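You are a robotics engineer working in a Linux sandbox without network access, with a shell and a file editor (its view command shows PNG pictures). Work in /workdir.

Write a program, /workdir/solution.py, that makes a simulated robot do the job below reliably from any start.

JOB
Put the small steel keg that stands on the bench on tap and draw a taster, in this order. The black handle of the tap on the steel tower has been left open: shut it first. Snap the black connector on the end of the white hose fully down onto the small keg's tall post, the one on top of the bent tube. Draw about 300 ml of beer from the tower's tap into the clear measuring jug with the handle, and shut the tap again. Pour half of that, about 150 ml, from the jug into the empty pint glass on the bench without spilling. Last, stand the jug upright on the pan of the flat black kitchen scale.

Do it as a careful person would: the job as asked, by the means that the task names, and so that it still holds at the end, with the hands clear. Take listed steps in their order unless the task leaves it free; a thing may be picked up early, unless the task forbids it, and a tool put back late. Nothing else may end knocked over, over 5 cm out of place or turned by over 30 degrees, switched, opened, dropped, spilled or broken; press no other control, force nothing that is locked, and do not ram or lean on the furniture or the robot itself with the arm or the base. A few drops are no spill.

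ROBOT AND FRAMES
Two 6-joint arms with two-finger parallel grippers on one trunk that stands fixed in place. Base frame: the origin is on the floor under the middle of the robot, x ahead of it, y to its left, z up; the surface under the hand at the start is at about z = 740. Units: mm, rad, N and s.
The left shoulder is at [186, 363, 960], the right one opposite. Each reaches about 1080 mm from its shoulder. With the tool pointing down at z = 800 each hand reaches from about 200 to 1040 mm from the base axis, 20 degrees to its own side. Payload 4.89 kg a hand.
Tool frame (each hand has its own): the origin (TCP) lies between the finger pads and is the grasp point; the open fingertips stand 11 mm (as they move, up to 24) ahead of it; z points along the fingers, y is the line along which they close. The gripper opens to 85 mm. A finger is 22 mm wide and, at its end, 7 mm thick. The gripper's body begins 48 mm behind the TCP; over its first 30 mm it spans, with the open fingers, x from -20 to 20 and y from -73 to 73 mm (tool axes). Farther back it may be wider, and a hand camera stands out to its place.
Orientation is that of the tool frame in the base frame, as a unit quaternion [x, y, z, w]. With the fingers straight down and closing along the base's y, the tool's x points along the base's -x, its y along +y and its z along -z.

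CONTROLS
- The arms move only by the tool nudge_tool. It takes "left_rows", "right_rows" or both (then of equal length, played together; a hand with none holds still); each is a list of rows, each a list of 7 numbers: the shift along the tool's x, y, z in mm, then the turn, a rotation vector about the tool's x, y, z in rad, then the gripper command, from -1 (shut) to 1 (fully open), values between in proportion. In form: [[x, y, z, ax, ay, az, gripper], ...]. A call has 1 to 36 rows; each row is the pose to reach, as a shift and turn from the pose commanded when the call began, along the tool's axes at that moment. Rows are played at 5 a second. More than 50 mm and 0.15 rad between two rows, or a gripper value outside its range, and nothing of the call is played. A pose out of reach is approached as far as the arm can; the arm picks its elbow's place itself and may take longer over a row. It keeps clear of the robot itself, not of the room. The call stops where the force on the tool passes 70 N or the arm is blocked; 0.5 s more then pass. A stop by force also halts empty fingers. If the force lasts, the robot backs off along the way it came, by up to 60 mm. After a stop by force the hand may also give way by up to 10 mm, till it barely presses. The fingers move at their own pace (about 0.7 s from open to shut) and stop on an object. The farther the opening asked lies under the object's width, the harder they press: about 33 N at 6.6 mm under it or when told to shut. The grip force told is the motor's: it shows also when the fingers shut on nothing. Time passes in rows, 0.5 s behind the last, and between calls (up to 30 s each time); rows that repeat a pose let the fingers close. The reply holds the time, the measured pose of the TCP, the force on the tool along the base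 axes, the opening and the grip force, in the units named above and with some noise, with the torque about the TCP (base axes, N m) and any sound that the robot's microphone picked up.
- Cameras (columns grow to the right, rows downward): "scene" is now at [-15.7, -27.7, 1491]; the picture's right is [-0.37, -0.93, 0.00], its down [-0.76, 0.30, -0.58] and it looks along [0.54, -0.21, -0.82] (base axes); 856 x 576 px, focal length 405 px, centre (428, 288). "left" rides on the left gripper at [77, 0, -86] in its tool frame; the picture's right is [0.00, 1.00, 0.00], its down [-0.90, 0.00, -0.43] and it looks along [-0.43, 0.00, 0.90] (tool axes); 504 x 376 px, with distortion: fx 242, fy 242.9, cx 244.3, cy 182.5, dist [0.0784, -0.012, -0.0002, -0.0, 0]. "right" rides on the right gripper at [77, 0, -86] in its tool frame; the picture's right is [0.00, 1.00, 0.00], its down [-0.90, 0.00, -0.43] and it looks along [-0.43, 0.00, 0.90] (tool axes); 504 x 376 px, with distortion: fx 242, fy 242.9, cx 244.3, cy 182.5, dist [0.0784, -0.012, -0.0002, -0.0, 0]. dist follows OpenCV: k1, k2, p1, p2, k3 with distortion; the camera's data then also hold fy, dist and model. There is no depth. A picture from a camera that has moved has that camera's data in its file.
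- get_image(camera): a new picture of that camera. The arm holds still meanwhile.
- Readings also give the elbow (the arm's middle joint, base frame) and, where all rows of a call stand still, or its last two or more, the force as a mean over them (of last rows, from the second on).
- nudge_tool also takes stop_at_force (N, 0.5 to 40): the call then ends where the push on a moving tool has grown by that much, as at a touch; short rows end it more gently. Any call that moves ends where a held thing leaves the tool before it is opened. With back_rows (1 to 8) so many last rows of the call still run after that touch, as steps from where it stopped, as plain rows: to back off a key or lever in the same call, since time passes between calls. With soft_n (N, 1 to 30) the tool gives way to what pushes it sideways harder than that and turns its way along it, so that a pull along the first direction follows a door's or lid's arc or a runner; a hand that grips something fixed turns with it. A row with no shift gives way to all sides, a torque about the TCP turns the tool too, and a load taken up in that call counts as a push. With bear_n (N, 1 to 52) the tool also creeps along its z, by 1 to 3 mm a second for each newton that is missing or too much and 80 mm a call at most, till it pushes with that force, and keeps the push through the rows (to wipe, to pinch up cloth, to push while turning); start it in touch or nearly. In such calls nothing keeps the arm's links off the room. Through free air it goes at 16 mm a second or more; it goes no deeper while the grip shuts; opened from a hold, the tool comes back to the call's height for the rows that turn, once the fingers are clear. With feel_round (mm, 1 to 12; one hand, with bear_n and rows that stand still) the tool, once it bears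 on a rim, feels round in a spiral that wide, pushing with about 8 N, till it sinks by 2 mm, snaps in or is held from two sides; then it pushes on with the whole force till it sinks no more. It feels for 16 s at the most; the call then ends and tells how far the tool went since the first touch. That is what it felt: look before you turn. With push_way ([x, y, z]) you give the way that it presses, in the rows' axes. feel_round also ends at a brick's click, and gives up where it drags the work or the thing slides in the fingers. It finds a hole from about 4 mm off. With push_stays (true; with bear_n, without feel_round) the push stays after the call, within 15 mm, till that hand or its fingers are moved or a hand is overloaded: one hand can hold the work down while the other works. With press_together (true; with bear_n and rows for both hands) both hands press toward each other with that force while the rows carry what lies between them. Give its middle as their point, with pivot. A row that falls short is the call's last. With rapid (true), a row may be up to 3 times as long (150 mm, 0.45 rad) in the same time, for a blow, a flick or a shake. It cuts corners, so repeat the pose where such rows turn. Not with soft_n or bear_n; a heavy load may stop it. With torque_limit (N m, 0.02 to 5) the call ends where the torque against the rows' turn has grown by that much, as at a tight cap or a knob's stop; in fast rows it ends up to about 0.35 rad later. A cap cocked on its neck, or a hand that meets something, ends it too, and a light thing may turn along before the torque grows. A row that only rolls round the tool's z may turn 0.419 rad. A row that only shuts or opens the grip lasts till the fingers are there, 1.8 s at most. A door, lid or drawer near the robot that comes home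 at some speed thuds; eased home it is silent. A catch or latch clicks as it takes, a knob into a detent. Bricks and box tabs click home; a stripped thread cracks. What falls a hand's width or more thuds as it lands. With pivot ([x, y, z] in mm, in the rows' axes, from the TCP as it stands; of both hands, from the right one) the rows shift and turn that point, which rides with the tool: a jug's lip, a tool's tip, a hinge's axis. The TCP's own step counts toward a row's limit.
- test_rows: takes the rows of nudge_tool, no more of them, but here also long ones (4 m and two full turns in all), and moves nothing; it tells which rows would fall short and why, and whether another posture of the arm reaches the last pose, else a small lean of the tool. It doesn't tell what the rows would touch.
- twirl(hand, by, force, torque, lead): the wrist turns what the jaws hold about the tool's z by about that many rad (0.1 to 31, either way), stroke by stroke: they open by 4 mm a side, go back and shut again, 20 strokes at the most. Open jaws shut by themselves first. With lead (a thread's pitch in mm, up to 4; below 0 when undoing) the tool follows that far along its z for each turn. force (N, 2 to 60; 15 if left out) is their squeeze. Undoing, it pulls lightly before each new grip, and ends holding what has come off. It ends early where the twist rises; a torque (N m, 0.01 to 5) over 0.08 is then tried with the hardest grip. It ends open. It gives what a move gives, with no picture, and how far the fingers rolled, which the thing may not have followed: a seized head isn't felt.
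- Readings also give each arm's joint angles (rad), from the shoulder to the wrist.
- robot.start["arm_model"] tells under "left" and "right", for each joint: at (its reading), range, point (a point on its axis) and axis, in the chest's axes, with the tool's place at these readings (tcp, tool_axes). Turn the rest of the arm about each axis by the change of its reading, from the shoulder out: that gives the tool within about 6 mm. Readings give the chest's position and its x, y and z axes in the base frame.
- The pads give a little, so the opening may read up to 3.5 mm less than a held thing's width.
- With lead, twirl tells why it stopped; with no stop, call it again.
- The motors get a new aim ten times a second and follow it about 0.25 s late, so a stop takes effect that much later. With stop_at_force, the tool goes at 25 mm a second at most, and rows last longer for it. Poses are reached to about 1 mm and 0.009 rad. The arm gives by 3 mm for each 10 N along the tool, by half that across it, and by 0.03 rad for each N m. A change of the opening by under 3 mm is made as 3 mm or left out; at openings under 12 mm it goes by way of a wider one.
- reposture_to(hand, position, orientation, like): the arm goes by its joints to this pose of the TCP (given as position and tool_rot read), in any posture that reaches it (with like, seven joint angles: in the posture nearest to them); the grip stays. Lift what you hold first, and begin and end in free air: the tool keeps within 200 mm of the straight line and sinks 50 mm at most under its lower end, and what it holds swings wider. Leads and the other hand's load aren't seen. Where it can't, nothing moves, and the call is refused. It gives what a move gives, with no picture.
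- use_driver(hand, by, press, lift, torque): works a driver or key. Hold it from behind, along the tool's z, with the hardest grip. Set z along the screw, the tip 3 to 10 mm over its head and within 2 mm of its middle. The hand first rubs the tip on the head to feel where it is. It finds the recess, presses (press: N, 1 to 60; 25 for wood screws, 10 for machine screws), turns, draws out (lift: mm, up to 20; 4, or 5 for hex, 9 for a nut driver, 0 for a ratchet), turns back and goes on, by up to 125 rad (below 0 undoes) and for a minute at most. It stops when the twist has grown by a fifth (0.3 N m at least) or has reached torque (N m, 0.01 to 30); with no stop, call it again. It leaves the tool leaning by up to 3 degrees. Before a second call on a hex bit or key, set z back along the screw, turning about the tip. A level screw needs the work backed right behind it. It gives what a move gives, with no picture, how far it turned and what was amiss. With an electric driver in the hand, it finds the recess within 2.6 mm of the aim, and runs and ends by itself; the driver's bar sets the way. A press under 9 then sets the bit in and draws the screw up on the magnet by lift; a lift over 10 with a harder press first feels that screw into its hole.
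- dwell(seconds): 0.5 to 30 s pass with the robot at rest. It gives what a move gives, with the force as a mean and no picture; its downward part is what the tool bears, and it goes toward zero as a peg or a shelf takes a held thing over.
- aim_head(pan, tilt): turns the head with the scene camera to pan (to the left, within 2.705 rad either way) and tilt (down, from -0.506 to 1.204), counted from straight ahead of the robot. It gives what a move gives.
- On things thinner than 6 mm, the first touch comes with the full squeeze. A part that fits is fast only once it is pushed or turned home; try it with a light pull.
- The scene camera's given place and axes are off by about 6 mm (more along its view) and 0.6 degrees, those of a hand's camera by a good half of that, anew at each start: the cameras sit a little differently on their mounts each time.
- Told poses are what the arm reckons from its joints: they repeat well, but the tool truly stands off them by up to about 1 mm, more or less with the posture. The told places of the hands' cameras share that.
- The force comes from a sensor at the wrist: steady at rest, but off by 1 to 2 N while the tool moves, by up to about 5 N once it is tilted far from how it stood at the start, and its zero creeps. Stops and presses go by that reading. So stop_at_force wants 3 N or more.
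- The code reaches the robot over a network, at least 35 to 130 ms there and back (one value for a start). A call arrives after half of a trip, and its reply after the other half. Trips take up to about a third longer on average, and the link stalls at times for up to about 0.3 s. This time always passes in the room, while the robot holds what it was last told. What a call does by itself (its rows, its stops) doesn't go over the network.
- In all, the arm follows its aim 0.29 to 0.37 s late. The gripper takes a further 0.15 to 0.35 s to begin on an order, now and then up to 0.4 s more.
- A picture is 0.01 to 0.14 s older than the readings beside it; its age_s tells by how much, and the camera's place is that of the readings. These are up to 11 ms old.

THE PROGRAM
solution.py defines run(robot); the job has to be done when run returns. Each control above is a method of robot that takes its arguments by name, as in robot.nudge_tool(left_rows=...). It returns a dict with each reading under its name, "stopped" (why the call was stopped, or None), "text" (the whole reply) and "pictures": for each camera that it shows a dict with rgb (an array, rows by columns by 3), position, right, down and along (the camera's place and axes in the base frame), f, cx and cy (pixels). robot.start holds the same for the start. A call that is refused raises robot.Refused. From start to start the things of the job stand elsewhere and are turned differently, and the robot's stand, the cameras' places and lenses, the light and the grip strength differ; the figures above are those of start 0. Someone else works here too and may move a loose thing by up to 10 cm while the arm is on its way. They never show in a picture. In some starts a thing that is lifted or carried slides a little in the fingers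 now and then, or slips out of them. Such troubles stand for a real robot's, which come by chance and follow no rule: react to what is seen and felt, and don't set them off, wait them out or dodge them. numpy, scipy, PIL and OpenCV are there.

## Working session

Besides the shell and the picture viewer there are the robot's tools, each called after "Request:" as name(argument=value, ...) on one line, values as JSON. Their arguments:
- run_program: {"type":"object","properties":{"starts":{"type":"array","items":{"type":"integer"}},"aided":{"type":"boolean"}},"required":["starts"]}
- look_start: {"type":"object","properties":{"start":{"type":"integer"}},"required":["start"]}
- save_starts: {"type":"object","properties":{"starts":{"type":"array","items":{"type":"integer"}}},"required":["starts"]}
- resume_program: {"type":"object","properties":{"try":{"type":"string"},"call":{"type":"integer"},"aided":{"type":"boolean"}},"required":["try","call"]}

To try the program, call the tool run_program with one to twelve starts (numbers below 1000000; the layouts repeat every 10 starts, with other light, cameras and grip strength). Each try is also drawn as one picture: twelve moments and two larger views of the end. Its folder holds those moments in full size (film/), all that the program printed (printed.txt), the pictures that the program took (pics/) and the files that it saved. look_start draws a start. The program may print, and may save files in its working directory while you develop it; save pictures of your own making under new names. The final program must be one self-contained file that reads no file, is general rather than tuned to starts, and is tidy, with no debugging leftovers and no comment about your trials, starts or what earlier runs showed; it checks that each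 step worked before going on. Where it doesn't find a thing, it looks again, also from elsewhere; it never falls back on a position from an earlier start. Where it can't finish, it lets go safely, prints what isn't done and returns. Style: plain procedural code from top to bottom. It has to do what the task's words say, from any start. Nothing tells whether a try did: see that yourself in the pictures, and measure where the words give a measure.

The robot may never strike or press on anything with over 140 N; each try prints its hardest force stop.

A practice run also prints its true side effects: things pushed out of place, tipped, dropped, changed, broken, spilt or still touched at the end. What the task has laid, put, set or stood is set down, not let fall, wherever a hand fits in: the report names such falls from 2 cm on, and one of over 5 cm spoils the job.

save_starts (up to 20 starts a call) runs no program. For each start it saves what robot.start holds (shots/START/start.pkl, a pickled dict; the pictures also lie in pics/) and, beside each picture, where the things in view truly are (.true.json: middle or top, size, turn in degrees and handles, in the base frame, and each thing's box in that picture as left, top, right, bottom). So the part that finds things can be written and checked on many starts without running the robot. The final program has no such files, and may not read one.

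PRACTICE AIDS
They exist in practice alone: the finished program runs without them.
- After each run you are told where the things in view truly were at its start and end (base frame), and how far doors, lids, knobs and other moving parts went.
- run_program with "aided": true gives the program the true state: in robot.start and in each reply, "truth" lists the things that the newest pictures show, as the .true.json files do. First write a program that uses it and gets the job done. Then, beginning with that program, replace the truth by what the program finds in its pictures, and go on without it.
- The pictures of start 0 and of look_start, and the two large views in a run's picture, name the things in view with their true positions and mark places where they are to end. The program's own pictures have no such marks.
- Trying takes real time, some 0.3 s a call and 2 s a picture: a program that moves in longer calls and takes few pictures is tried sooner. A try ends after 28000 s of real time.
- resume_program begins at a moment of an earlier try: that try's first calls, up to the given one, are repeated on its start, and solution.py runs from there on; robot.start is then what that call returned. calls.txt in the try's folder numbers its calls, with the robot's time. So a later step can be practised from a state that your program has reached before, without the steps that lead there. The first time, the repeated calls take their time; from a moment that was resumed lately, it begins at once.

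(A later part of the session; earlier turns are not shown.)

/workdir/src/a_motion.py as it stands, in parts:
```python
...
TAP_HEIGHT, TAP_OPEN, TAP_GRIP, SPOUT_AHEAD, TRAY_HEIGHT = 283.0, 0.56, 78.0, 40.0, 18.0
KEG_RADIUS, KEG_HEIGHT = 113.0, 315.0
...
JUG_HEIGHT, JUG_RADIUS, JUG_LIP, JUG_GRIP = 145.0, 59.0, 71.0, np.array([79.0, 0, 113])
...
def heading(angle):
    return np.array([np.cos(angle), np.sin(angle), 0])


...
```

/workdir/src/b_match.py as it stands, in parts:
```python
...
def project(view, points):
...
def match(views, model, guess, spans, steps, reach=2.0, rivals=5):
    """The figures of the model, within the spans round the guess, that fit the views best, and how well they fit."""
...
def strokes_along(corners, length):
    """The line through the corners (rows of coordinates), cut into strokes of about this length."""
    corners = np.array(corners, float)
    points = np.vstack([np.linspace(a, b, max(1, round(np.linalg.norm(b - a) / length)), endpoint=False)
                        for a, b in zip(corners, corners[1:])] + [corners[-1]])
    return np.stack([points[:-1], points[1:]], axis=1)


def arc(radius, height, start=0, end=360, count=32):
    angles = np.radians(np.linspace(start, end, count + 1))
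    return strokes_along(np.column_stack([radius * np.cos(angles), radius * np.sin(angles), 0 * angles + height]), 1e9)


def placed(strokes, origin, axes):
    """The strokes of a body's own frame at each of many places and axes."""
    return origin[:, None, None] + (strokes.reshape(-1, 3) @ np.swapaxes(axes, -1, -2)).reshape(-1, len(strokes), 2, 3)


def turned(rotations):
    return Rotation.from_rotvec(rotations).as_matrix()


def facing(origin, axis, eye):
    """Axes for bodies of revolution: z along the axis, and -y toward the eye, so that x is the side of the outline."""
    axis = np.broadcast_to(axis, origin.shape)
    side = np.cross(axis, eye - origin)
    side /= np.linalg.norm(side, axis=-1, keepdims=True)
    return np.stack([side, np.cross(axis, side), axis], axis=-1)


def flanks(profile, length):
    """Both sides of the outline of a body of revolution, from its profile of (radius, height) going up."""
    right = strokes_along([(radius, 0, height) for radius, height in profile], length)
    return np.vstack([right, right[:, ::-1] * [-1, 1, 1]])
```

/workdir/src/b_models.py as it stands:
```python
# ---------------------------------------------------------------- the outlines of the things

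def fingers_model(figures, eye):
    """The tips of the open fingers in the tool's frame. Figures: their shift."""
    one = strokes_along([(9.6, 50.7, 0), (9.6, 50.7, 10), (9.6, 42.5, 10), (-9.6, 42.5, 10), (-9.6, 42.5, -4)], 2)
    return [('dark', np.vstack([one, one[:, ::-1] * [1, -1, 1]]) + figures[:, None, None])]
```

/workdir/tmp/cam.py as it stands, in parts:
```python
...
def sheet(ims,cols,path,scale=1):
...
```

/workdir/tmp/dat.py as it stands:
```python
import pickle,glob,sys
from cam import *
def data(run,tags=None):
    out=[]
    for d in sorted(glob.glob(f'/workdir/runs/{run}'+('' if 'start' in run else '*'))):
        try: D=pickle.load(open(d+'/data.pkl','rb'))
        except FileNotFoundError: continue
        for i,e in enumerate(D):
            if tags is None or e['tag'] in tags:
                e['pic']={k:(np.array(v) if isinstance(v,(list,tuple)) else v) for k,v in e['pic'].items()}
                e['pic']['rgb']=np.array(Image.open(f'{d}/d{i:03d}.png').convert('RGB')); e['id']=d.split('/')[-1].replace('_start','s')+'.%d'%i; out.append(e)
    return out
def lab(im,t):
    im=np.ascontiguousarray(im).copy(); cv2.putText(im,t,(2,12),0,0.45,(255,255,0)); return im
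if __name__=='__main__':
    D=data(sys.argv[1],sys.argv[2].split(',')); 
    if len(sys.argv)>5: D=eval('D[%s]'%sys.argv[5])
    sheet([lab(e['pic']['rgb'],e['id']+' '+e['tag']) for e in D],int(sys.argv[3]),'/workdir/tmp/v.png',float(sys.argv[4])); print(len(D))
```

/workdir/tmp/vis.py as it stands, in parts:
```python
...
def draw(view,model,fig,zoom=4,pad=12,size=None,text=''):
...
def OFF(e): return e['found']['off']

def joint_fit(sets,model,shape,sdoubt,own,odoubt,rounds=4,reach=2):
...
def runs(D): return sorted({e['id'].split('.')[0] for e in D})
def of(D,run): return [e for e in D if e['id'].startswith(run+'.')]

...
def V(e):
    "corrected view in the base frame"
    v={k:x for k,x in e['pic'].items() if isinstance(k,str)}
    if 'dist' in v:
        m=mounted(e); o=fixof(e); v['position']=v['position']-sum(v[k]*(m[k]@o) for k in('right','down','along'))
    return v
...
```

View /workdir/tmp/v.png

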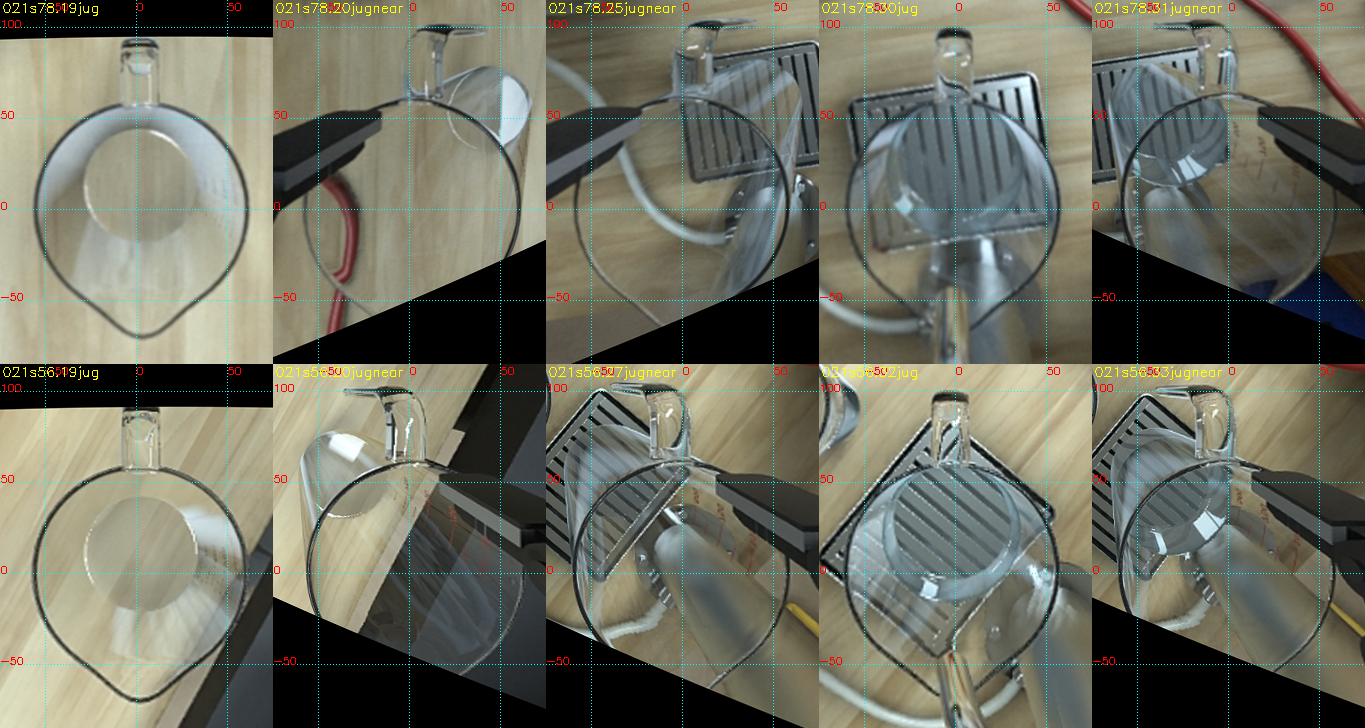

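View /workdir/tmp/v2.png

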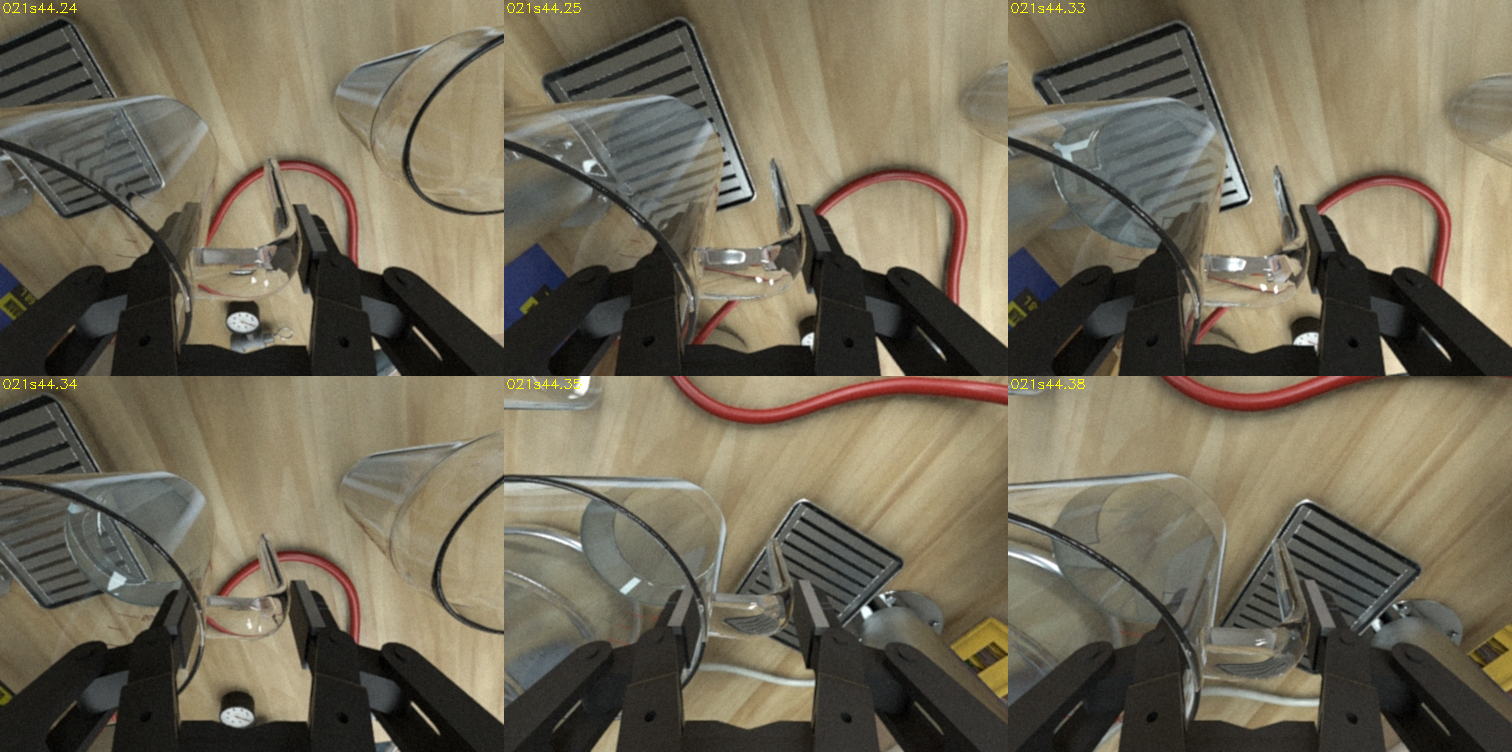

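```bash
cd /workdir/src; cat >> b_models.py <<'EOF'
def upright(figures):
    """Place and axes from figures that begin with x, y, z and a heading."""
    return figures[:, :3], turned(np.outer(figures[:, 3], Z))


def box(ahead, length, width, height):
    return strokes_along([(ahead + x * length / 2, y * width / 2, height)
                          for x, y in ((1, 1), (-1, 1), (-1, -1), (1, -1), (1, 1))], 20)


def keg_model(figures, eye):
    """Figures: the middle of its foot."""
    axes = facing(figures, Z, eye)
    outline = np.vstack([arc(KEG_RADIUS, KEG_HEIGHT - 5, 0, 180, 14), arc(KEG_RADIUS, 5, 180, 360, 14),
                         flanks([(KEG_RADIUS - 3, 20), (KEG_RADIUS - 3, KEG_HEIGHT - 20)], 25)])
    return [('steel', placed(outline, figures, axes)),
            ('dark', placed(arc(KEG_RADIUS - 15, KEG_HEIGHT - 8, 0, 360, 20), figures, axes))]


def tap_model(figures, eye):
    """Handle, tower and drip tray. Figures: the handle's pivot, the heading away from the spout, the opening."""
    pivot, axes = upright(figures)
    lever = (axes @ turned(np.outer(figures[:, 4], -Y)))[..., 2]
    tower = pivot + 74 * axes[..., 0]
    return [('dark', placed(flanks([(6.3, 20), (10.8, 94)], 5), pivot, facing(pivot, lever, eye))),
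            ('dark', placed(arc(10.8, 96, 20, 160, 5), pivot, facing(pivot, lever, eye))),
            ('any', placed(np.vstack([flanks([(38, -200), (38, 20)], 25), arc(39, 29, 0, 360, 12)]),
                           tower, facing(tower, Z, eye))),
            ('dark', placed(box(-54, 136, 168, TRAY_HEIGHT - TAP_HEIGHT), pivot, axes))]


def scale_model(figures, eye):
    """Figures: the middle of its top and its heading, away from the display."""
    return [('dark', placed(box(0, 215, 165, 0), *upright(figures))),
            ('dark', placed(box(-78, 26, 56, 0)[:, ::-1], *upright(figures)))]


def ring_model(radius):
    """A thin dark rim. Figures: its middle."""
    return lambda figures, eye: [('line', arc(radius, 0, count=36) + figures[:, None, None])]


def jug_rim(start, end, count):
    rim = arc(1, 0, start, end, count)
    from_lip = np.abs(np.arctan2(rim[..., 1:2], -rim[..., :1]))
    return rim * (JUG_RADIUS + (JUG_LIP - JUG_RADIUS) * np.exp(-(from_lip / 0.3) ** 2)) + JUG_HEIGHT * Z


def jug_model(figures, eye):
    """Figures: the middle of its foot and the heading of its handle."""
    return [('line', placed(np.vstack([jug_rim(-140, 140, 40), jug_rim(140, 220, 24)]), *upright(figures)))]


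EOF
cd ../tmp; cat > f2.py <<'EOF'
from vis import *
D=data('02',['overview','parkL','parkR'])
ims=[]
for run in runs(D):
    E=of(D,run)[:3]; vs=[V(e) for e in E]; o=OFF(E[0]); t=time.time()
    k,s=match(vs[:1],keg_model,[550,0,740],[400,800,0],[12,12,0],3.0); t1=time.time()-t
    p,s2=match(vs[:1],tap_model,[700,0,1023,0,0.56],[350,700,0,0.5,0],[12,12,0,0.25,0],3.0); t2=time.time()-t-t1
    print(run,'keg',k-o-[508,-45,740],'%.2f %.1fs'%(s,t1),'tap',p-[*o,0,0]-[820,150,1023,0,0.56],'%.2f %.1fs'%(s2,t2))
    ims+=[draw(vs[0],keg_model,k,size=330),draw(vs[0],tap_model,p,size=330)]
sheet(ims[:12],6,'v.png')
EOF
python3 f2.py
```

```text
020s3 keg [240.69 281.89   0.  ] 0.26 0.4s tap [-18.24   7.03   0.     0.01   0.  ] 0.43 1.3s
020s5 keg [-19.48  -1.17   0.  ] 0.33 0.4s tap [ 2.53  3.01  0.   -0.    0.  ] 0.46 1.2s
021s10 keg [ 7.3  -4.28  0.  ] 0.39 0.4s tap [-251.29 -195.42    0.      0.07    0.  ] 0.43 1.2s
021s21 keg [-12.8   10.15   0.  ] 0.35 0.4s tap [10.98 10.37  0.    0.01  0.  ] 0.46 1.2s
021s32 keg [-9.59 -4.66  0.  ] 0.34 0.4s tap [ 15.06 -10.29   0.    -0.     0.  ] 0.43 1.2s
021s44 keg [-32.87  -2.86   0.  ] 0.28 0.4s tap [-35.78 -12.38   0.    -0.01   0.  ] 0.37 1.2s
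021s56 keg [-13.25  15.01   0.  ] 0.33 0.4s tap [ 9.71 14.16  0.    0.01  0.  ] 0.48 1.3s
021s67 keg [-1.85 -2.13  0.  ] 0.37 0.4s tap [27.33  4.21  0.    0.    0.  ] 0.48 1.3s
021s78 keg [-21.73  -4.44   0.  ] 0.35 0.4s tap [-3.13 -8.55  0.    0.    0.  ] 0.51 1.3s
021s89 keg [-14.59  -8.98   0.  ] 0.33 0.4s tap [ 6.4  -9.45  0.   -0.01  0.  ] 0.43 1.3s
```

View /workdir/tmp/v.png

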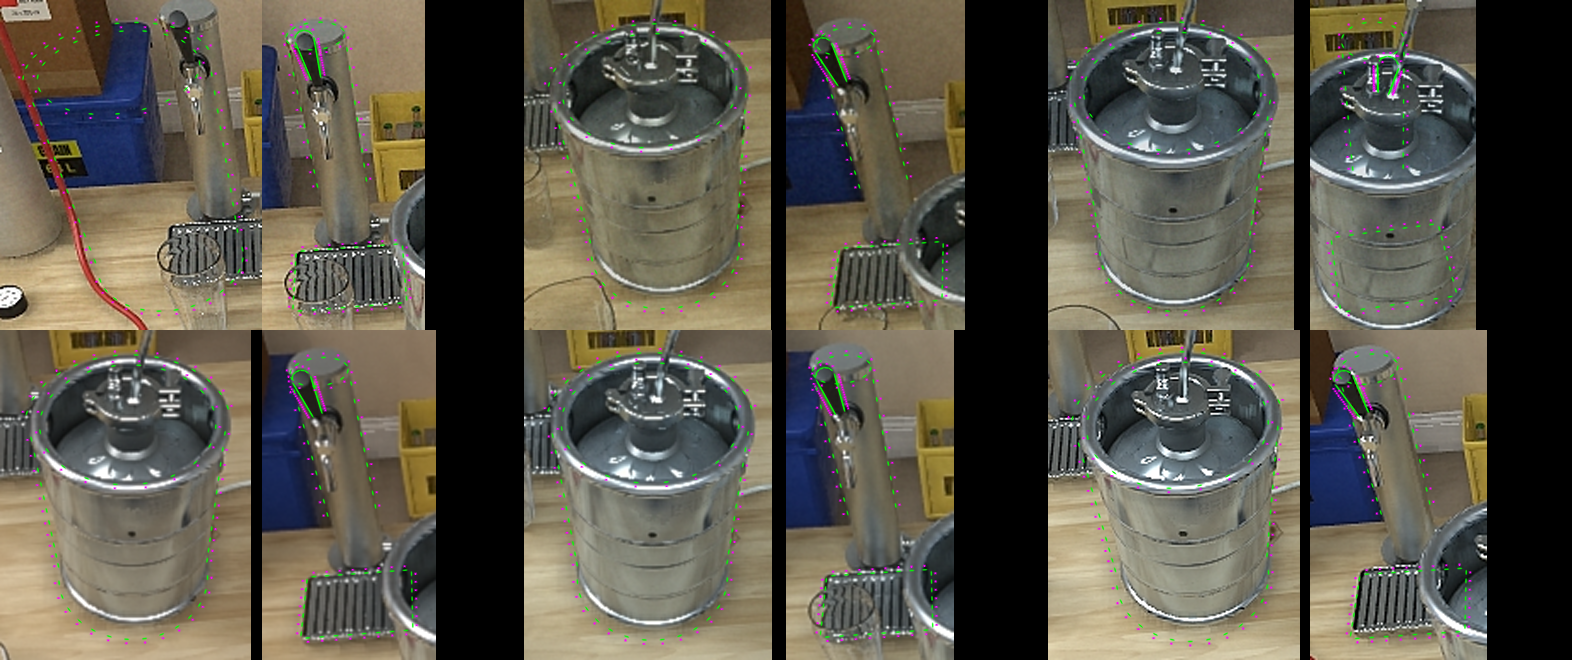

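```bash
cd /workdir/tmp; python3 - <<'EOF'
from vis import *
ims=[]
for tag in ('glassscene','pourscene'):
  for e in data('02',[tag]):
    v=V(e); u,w=project(v,e['found']['glass']).astype(int); im=cv2.resize(v['rgb'][max(0,w-50):w+50,max(0,u-50):u+50],None,fx=1.55,fy=1.55,interpolation=cv2.INTER_CUBIC); ims.append(lab(im,e['id']))
sheet(ims,10,'v.png')
def keg(f,eye):
    # rim r, rim z, base r, body r, inner r
    o=f[:,5:8]; ax=facing(o,Z,eye); out=[]
    def sc(st,r,z): return st[None]*np.stack([r,r,1+0*r],1)[:,None,None]+(z[:,None]*Z)[:,None,None]
    parts=[('steel',sc(arc(1,0,0,180,20),f[:,0],f[:,1])),('steel',sc(arc(1,5,180,360,20),f[:,2],0*f[:,0])),('steel',sc(flanks([(1,20),(1,260)],20),f[:,3],0*f[:,0])),('dark',sc(arc(1,0,0,360,30),f[:,4],f[:,1]))]
    return [(k,o[:,None,None]+np.einsum('nij,nmkj->nmki',ax,s)) for k,s in parts]
D=data('02',['parkL','parkR','post','scale','tray'])
sets=[[V(e) for e in of(D,r)] for r in runs(D)]; own=[np.array([508,-45,740])+OFF(of(D,r)[0]) for r in runs(D)]
for shape in ([113,290,108,108,98],[113,305,108,108,98]):
    sh,o=joint_fit(sets,keg,shape,[3,5,3,3,3],own,[2,2,0],3,reach=4); print(sh,(o-own).mean(0))
m=lambda f,eye: keg(np.hstack([np.tile(sh,(len(f),1)),f]),eye)
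sheet([draw(v,m,o[0],size=400) for v in sets[0][:5]],5,'v2.png')
EOF
```

```text
[110.3  296.74 113.22 105.96  99.87] [-2.17  1.49  0.  ]
[110.32 296.76 113.19 105.92  99.9 ] [-2.14  1.49  0.  ]
```

View /workdir/tmp/v.png

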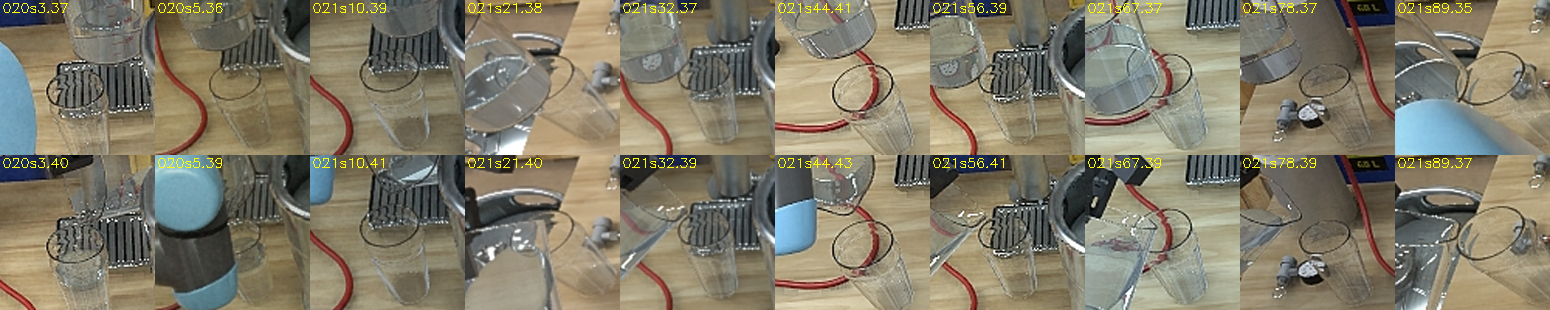

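View /workdir/tmp/v2.png

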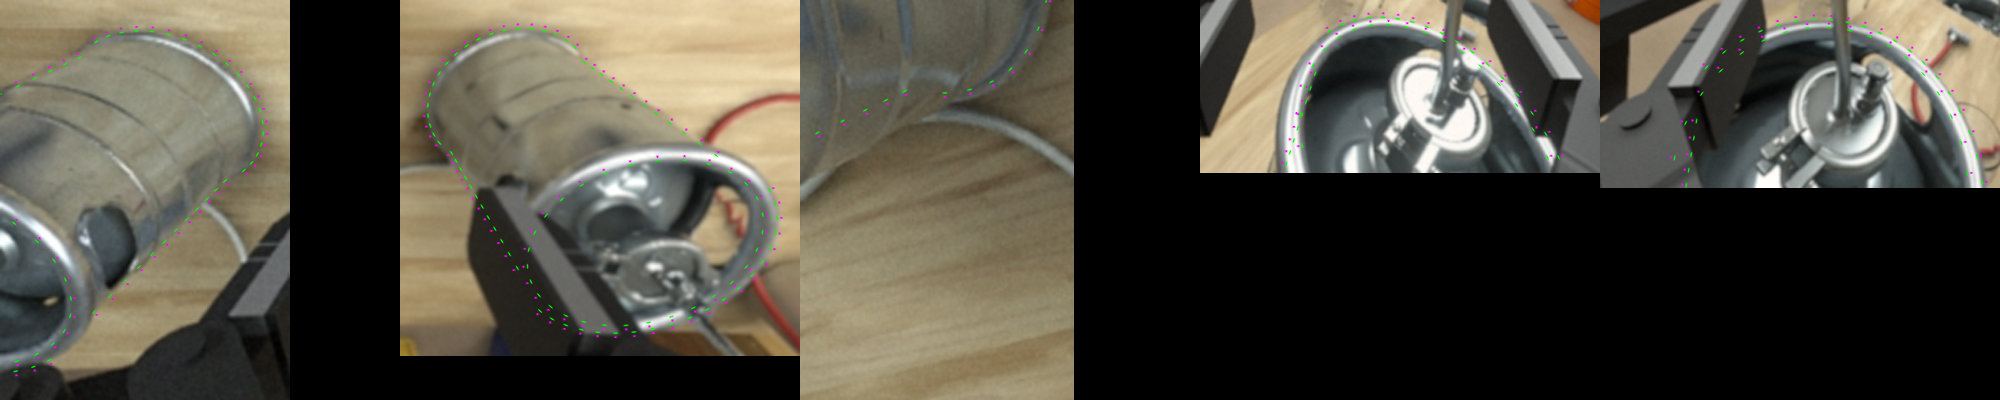

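```bash
cd /workdir/src; wc -l *.py; cat a_motion.py
```

```text
  260 a_motion.py
   24 b_look.py
  133 b_match.py
   61 b_models.py
   72 c_stub.py
  409 d_steps.py
   11 e10.py
   28 e11.py
   27 e9.py
   62 mock.py
   20 t1.py
   13 t2.py
   12 t3.py
   18 t4.py
   19 x_dbg.py
   36 x_jug.py
 1205 total
"""Puts the small keg on tap, draws 300 ml, pours half of it into the pint glass and stands the jug on the scale."""
import cv2
import numpy as np
from scipy.optimize import least_squares
from scipy.spatial.transform import Rotation

X, Y, Z = np.eye(3)
BENCH = 740.0

# The arms
SIDE = {'left': -1, 'right': 1}
ARM_BASE = {'left': np.array([60.0, 420, 960]), 'right': np.array([60.0, -420, 960])}
UPPER_ARM, FOREARM, WRIST_OFFSET, WRIST_LINK, TOOL_LENGTH = 425.0, 392.0, 134.0, 100.0, 242.0
JOINT_LOW = np.array([-2.9, -1.6, 0.25, -1.1, 0.2, -3.0])
JOINT_HIGH = np.array([2.9, 1.9, 2.82, 4.7, 2.9, 3.0])
HAND_BALLS = np.array([[0, 0, -110, 45], [0, 35, -60, 40], [0, -35, -60, 40], [0, 38, -15, 22], [0, -38, -15, 22],
                       [0, 25, 8, 18], [0, -25, 8, 18], [80, 0, -92, 26], [60, 0, -120, 22]], float)
CAMERA_AT = np.array([77.0, 0, -86])
CLEAR_VIEW = 0.16

# The things: heights above the bench or their own foot, and sizes
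TAP_HEIGHT, TAP_OPEN, TAP_GRIP, SPOUT_AHEAD, TRAY_HEIGHT = 283.0, 0.56, 78.0, 40.0, 18.0
KEG_RADIUS, KEG_HEIGHT = 113.0, 315.0
PLUG_RADIUS, PLUG_GRIP, PLUG_DEPTH = 12.5, 14.0, 24.0
JUG_HEIGHT, JUG_RADIUS, JUG_LIP, JUG_GRIP = 145.0, 59.0, 71.0, np.array([79.0, 0, 113])
JUG_BALLS = np.array([[*(radius * np.array([np.cos(a), np.sin(a)])), z, 22] for a in np.arange(6) * np.pi / 3
                      for z, radius in ((15, 30), (70, 34), (125, 38))]
                     + [[-58, 0, 135, 14], [95, 0, 35, 16], [95, 0, 80, 16]])
GLASS_HEIGHT, GLASS_RADIUS = 150.0, 42.0
PAN_HEIGHT = 18.0

readings = {}
aims = {}
grips = {}
loads = {}
obstacles = {}
found = {}


# ---------------------------------------------------------------- geometry

def unit(v):
    return np.asarray(v, float) / np.linalg.norm(v)


def heading(angle):
    return np.array([np.cos(angle), np.sin(angle), 0])


def turn(axis, angle):
    return cv2.Rodrigues(unit(axis) * angle)[0]


def frame(z, x):
    """Axes with the given z, and with x as near to the given one as it can be."""
    z = unit(z)
    x = unit(x - z * (z @ x))
    return np.column_stack([x, np.cross(z, x), z])


def turn_between(first, second):
    return Rotation.from_matrix(first.T @ second).as_rotvec()


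# ---------------------------------------------------------------- kinematics and clearance

def forward(hand, q):
    """The tool's place and axes at these joint angles, and the corners of the arm from the shoulder out."""
    out, across = heading(SIDE[hand] * q[0]), SIDE[hand] * heading(SIDE[hand] * q[0] + np.pi / 2)
    pitch = q[1] + q[2] - q[3]
    link = np.cos(pitch) * out - np.sin(pitch) * Z
    z = np.cos(q[4]) * across - np.sin(q[4]) * (np.sin(pitch) * out + np.cos(pitch) * Z)
    elbow = ARM_BASE[hand] + UPPER_ARM * (np.sin(q[1]) * out + np.cos(q[1]) * Z)
    wrist = elbow + FOREARM * (np.sin(q[1] + q[2]) * out + np.cos(q[1] + q[2]) * Z)
    centre = wrist + WRIST_OFFSET * across + WRIST_LINK * link
    corners = [ARM_BASE[hand] + WRIST_OFFSET * across, elbow + WRIST_OFFSET * across, elbow, wrist,
               wrist + WRIST_OFFSET * across, centre]
    return centre + TOOL_LENGTH * z, frame(z, turn(z, SIDE[hand] * q[5]) @ -link), corners


def inverse(hand, place, axes):
    """The joint angles for a pose in the arm's usual posture, or None if it is out of reach."""
    side, z = SIDE[hand], axes[:, 2]
    centre = place - TOOL_LENGTH * z - ARM_BASE[hand]
    if np.hypot(*centre[:2]) <= WRIST_OFFSET:
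        return None
    yaw = np.arctan2(centre[1], centre[0]) - side * np.arcsin(WRIST_OFFSET / np.hypot(*centre[:2]))
    out, across = heading(yaw), side * heading(yaw + np.pi / 2)
    pitch = np.arctan2(-z @ out, -z[2])
    link = np.cos(pitch) * out - np.sin(pitch) * Z
    wrist = centre - WRIST_LINK * link
    fold = ((wrist @ out) ** 2 + wrist[2] ** 2 - UPPER_ARM ** 2 - FOREARM ** 2) / (2 * UPPER_ARM * FOREARM)
    if abs(fold) > 1:
        return None
    elbow = np.arccos(fold)
    shoulder = np.arctan2(wrist @ out, wrist[2]) - np.arctan2(FOREARM * np.sin(elbow), UPPER_ARM + FOREARM * fold)
    q = np.array([side * yaw, shoulder, elbow, (shoulder + elbow - pitch + 1.3) % (2 * np.pi) - 1.3,
                  np.arccos(np.clip(across @ z, -1, 1)),
                  side * np.arctan2(np.cross(axes[:, 0], link) @ z, -link @ axes[:, 0])])
    return q if np.all((q > JOINT_LOW) & (q < JOINT_HIGH)) else None


def joints(hand):
    return np.delete(np.array(readings[hand + '_joint angles'], float), 2)


def rod(start, end, radius, count):
    return np.column_stack([np.linspace(start, end, count), np.full(count, radius)])


def arm_balls(hand, q, load):
    """Balls (x, y, z, radius) that cover the upper arm, the forearm, and the wrist with the hand and its load."""
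    place, axes, (shoulder, outer_elbow, elbow, wrist, knee, centre) = forward(hand, q)
    carried = HAND_BALLS if load is None else np.vstack([HAND_BALLS, load])
    far = np.vstack([rod(wrist, knee, 48, 3), rod(1.2 * knee - 0.2 * centre, centre, 46, 3),
                     rod(centre - 20 * axes[:, 2], centre + 90 * axes[:, 2], 46, 3),
                     np.column_stack([place + carried[:, :3] @ axes.T, carried[:, 3]])])
    return rod(shoulder, outer_elbow, 62, 8), rod(elbow, wrist, 48, 8), far


def gap_between(first, second):
    apart = np.linalg.norm(first[:, None, :3] - second[None, :, :3], axis=2)
    return (apart - first[:, None, 3] - second[None, :, 3]).min()


def clearance(hand, q, load=None, ignore=()):
    """The least gap between the arm with its load and the bench, the known things on it and the robot itself."""
    if q is None:
        return -np.inf
    upper, fore, far = arm_balls(hand, q, load)
    other = 'left' if hand == 'right' else 'right'
    balls = np.vstack([fore, far])
    columns = [(*base[:2], 75, 0, 1030) for base in ARM_BASE.values()] + [(-60, 0, 110, 0, 1580)]
    columns = np.array(columns + [c for name in obstacles if name not in ignore for c in obstacles[name]])
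    aside = np.linalg.norm(balls[:, None, :2] - columns[:, :2], axis=2) - columns[:, 2]
    above = np.maximum(balls[:, 2:3] - columns[:, 4], columns[:, 3] - balls[:, 2:3])
    outside = np.where((aside > 0) & (above > 0), np.hypot(aside, above), np.maximum(aside, above))
    return min((outside - balls[:, 3:]).min(), (balls[:, 2] - balls[:, 3]).min() - BENCH, gap_between(far, upper),
               gap_between(far[9:], fore[:-1]), gap_between(balls, np.vstack(arm_balls(other, joints(other), None))))


# ---------------------------------------------------------------- motion

def note(reply):
    readings.update(reply)
    return reply


def pose(hand):
    return np.array(readings[hand + '_position'], float), Rotation.from_quat(readings[hand + '_tool_rot']).as_matrix()


def play(robot, hand, poses, **options):
    """Runs the tool through the poses, a row each. False if it was stopped on the way."""
    while poses:
        place, axes = aims[hand]
        rows = [[*(axes.T @ (p - place)), *turn_between(axes, r), grips[hand]] for p, r in poses[:36]]
        rows = rows[:next((k for k, row in enumerate(rows) if np.linalg.norm(row[3:6]) > 2.2), len(rows))]
        reply = note(robot.nudge_tool(**{hand + '_rows': np.array(rows).tolist()}, **options))
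        cut_short = bool(reply['stopped']) or 'out of reach' in reply['text']
        aims[hand] = pose(hand) if cut_short or 'bear_n' in options else poses[len(rows) - 1]
        if cut_short:
            return False
        poses = poses[len(rows):]
    return True


def line(start, end, step):
    """Poses from start to end on a straight line, at most step mm apart."""
    swing = turn_between(start[1], end[1])
    count = int(max(np.linalg.norm(end[0] - start[0]) / step, np.linalg.norm(swing) / min(0.11, step / 200))) + 1
    return [(start[0] + (end[0] - start[0]) * k / count, start[1] @ cv2.Rodrigues(swing * k / count)[0])
            for k in range(1, count + 1)]


def glide(robot, hand, place, axes=None, step=25, **options):
    end = (place, aims[hand][1] if axes is None else axes)
    return play(robot, hand, line(aims[hand], end, step) + [end], **options)


def set_grip(robot, hand, width):
    grips[hand] = width / 42.5 - 1
    play(robot, hand, [aims[hand]] * 4)


def joint_path(hand, corners, step):
    path = []
    for start, end in zip(corners, corners[1:]):
        places, axes = zip(*[forward(hand, q)[:2] for q in np.linspace(start, end, 9)])
        count = int(8 * max(np.linalg.norm(np.diff(places, axis=0), axis=1).max() / step,
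                            max(np.linalg.norm(turn_between(a, b)) for a, b in zip(axes, axes[1:])) / 0.11)) + 1
        path += list(np.linspace(start, end, count + 1)[1:])
    return path


def plan_route(hand, start, goal, step):
    """The shortest path in joint angles, direct or by a detour, that keeps clear of all that is known, or None."""
    def shifted(share, shift):
        place, axes, _ = forward(hand, start + (goal - start) * share)
        return inverse(hand, place + shift, axes)

    def length(via):
        places = [forward(hand, q)[0] for q in (start, *via, goal)]
        return np.linalg.norm(np.diff(places, axis=0), axis=1).sum() if via else 0

    def spare(q):
        gap, place = clearance(hand, q, loads.get(hand)), forward(hand, q)[0]
        if gap < min(8, *(room - 4 for _, room in ends)):
            return -np.inf
        return gap - min(35, *(room - 3 + 0.25 * np.linalg.norm(place - end) for end, room in ends))

    ends = [(forward(hand, q)[0], clearance(hand, q, loads.get(hand))) for q in (start, goal)]
    shifts = [np.array([ahead, aside, up]) for up in (0, 80, 160, 260, 380) for ahead, aside in
              ((0, 0), (90, 0), (-90, 0), (-170, 0), (-280, 0), (0, 130), (0, -130), (-130, 150), (-130, -150))]
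    shares = [[0.5], [0], [1], [0.25], [0.75], [0, 1], [0.25, 0.75]]
    detours = [[]] + [[shifted(share, shift) for share in some] for shift in shifts[1:] for some in shares]
    best, most = None, -np.inf
    for via in sorted((via for via in detours if all(q is not None for q in via)), key=length):
        path = joint_path(hand, [start, *via, goal], step)
        if all(spare(q) > most for q in path[2::3] + path[::3] + path[1::3]):
            best, most = path, min(map(spare, path))
            if most >= 0:
                break
    return best


def route_to(hand, place, axes, step):
    """Poses that take the tool through free air to this pose, or None if there is no clear way."""
    start, goal = inverse(hand, *aims[hand]), inverse(hand, place, axes)
    if clearance(hand, goal, loads.get(hand)) < -5:
        return None
    path = plan_route(hand, joints(hand) if start is None else start, goal, step)
    if path is None:
        return None
    poses = [forward(hand, q)[:2] for q in path]
    return line(aims[hand], poses[0], 48) + poses[1:]


def travel(robot, hand, place, axes, step=42):
    poses = route_to(hand, place, axes, step)
    return poses is not None and play(robot, hand, poses + poses[-1:])


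def trim(robot, hand):
    """Takes up what is left between the pose aimed at and the pose reached."""
    wanted, reached = aims[hand], pose(hand)
    aims[hand] = reached
    if np.linalg.norm(wanted[0] - reached[0]) < 15:
        glide(robot, hand, *wanted)


def park(robot, hand):
    return travel(robot, hand, np.array([330.0, -430 * SIDE[hand], 1330]), frame(-Z, -X))


def require(condition, trouble):
    if not condition:
        raise RuntimeError(trouble)
```

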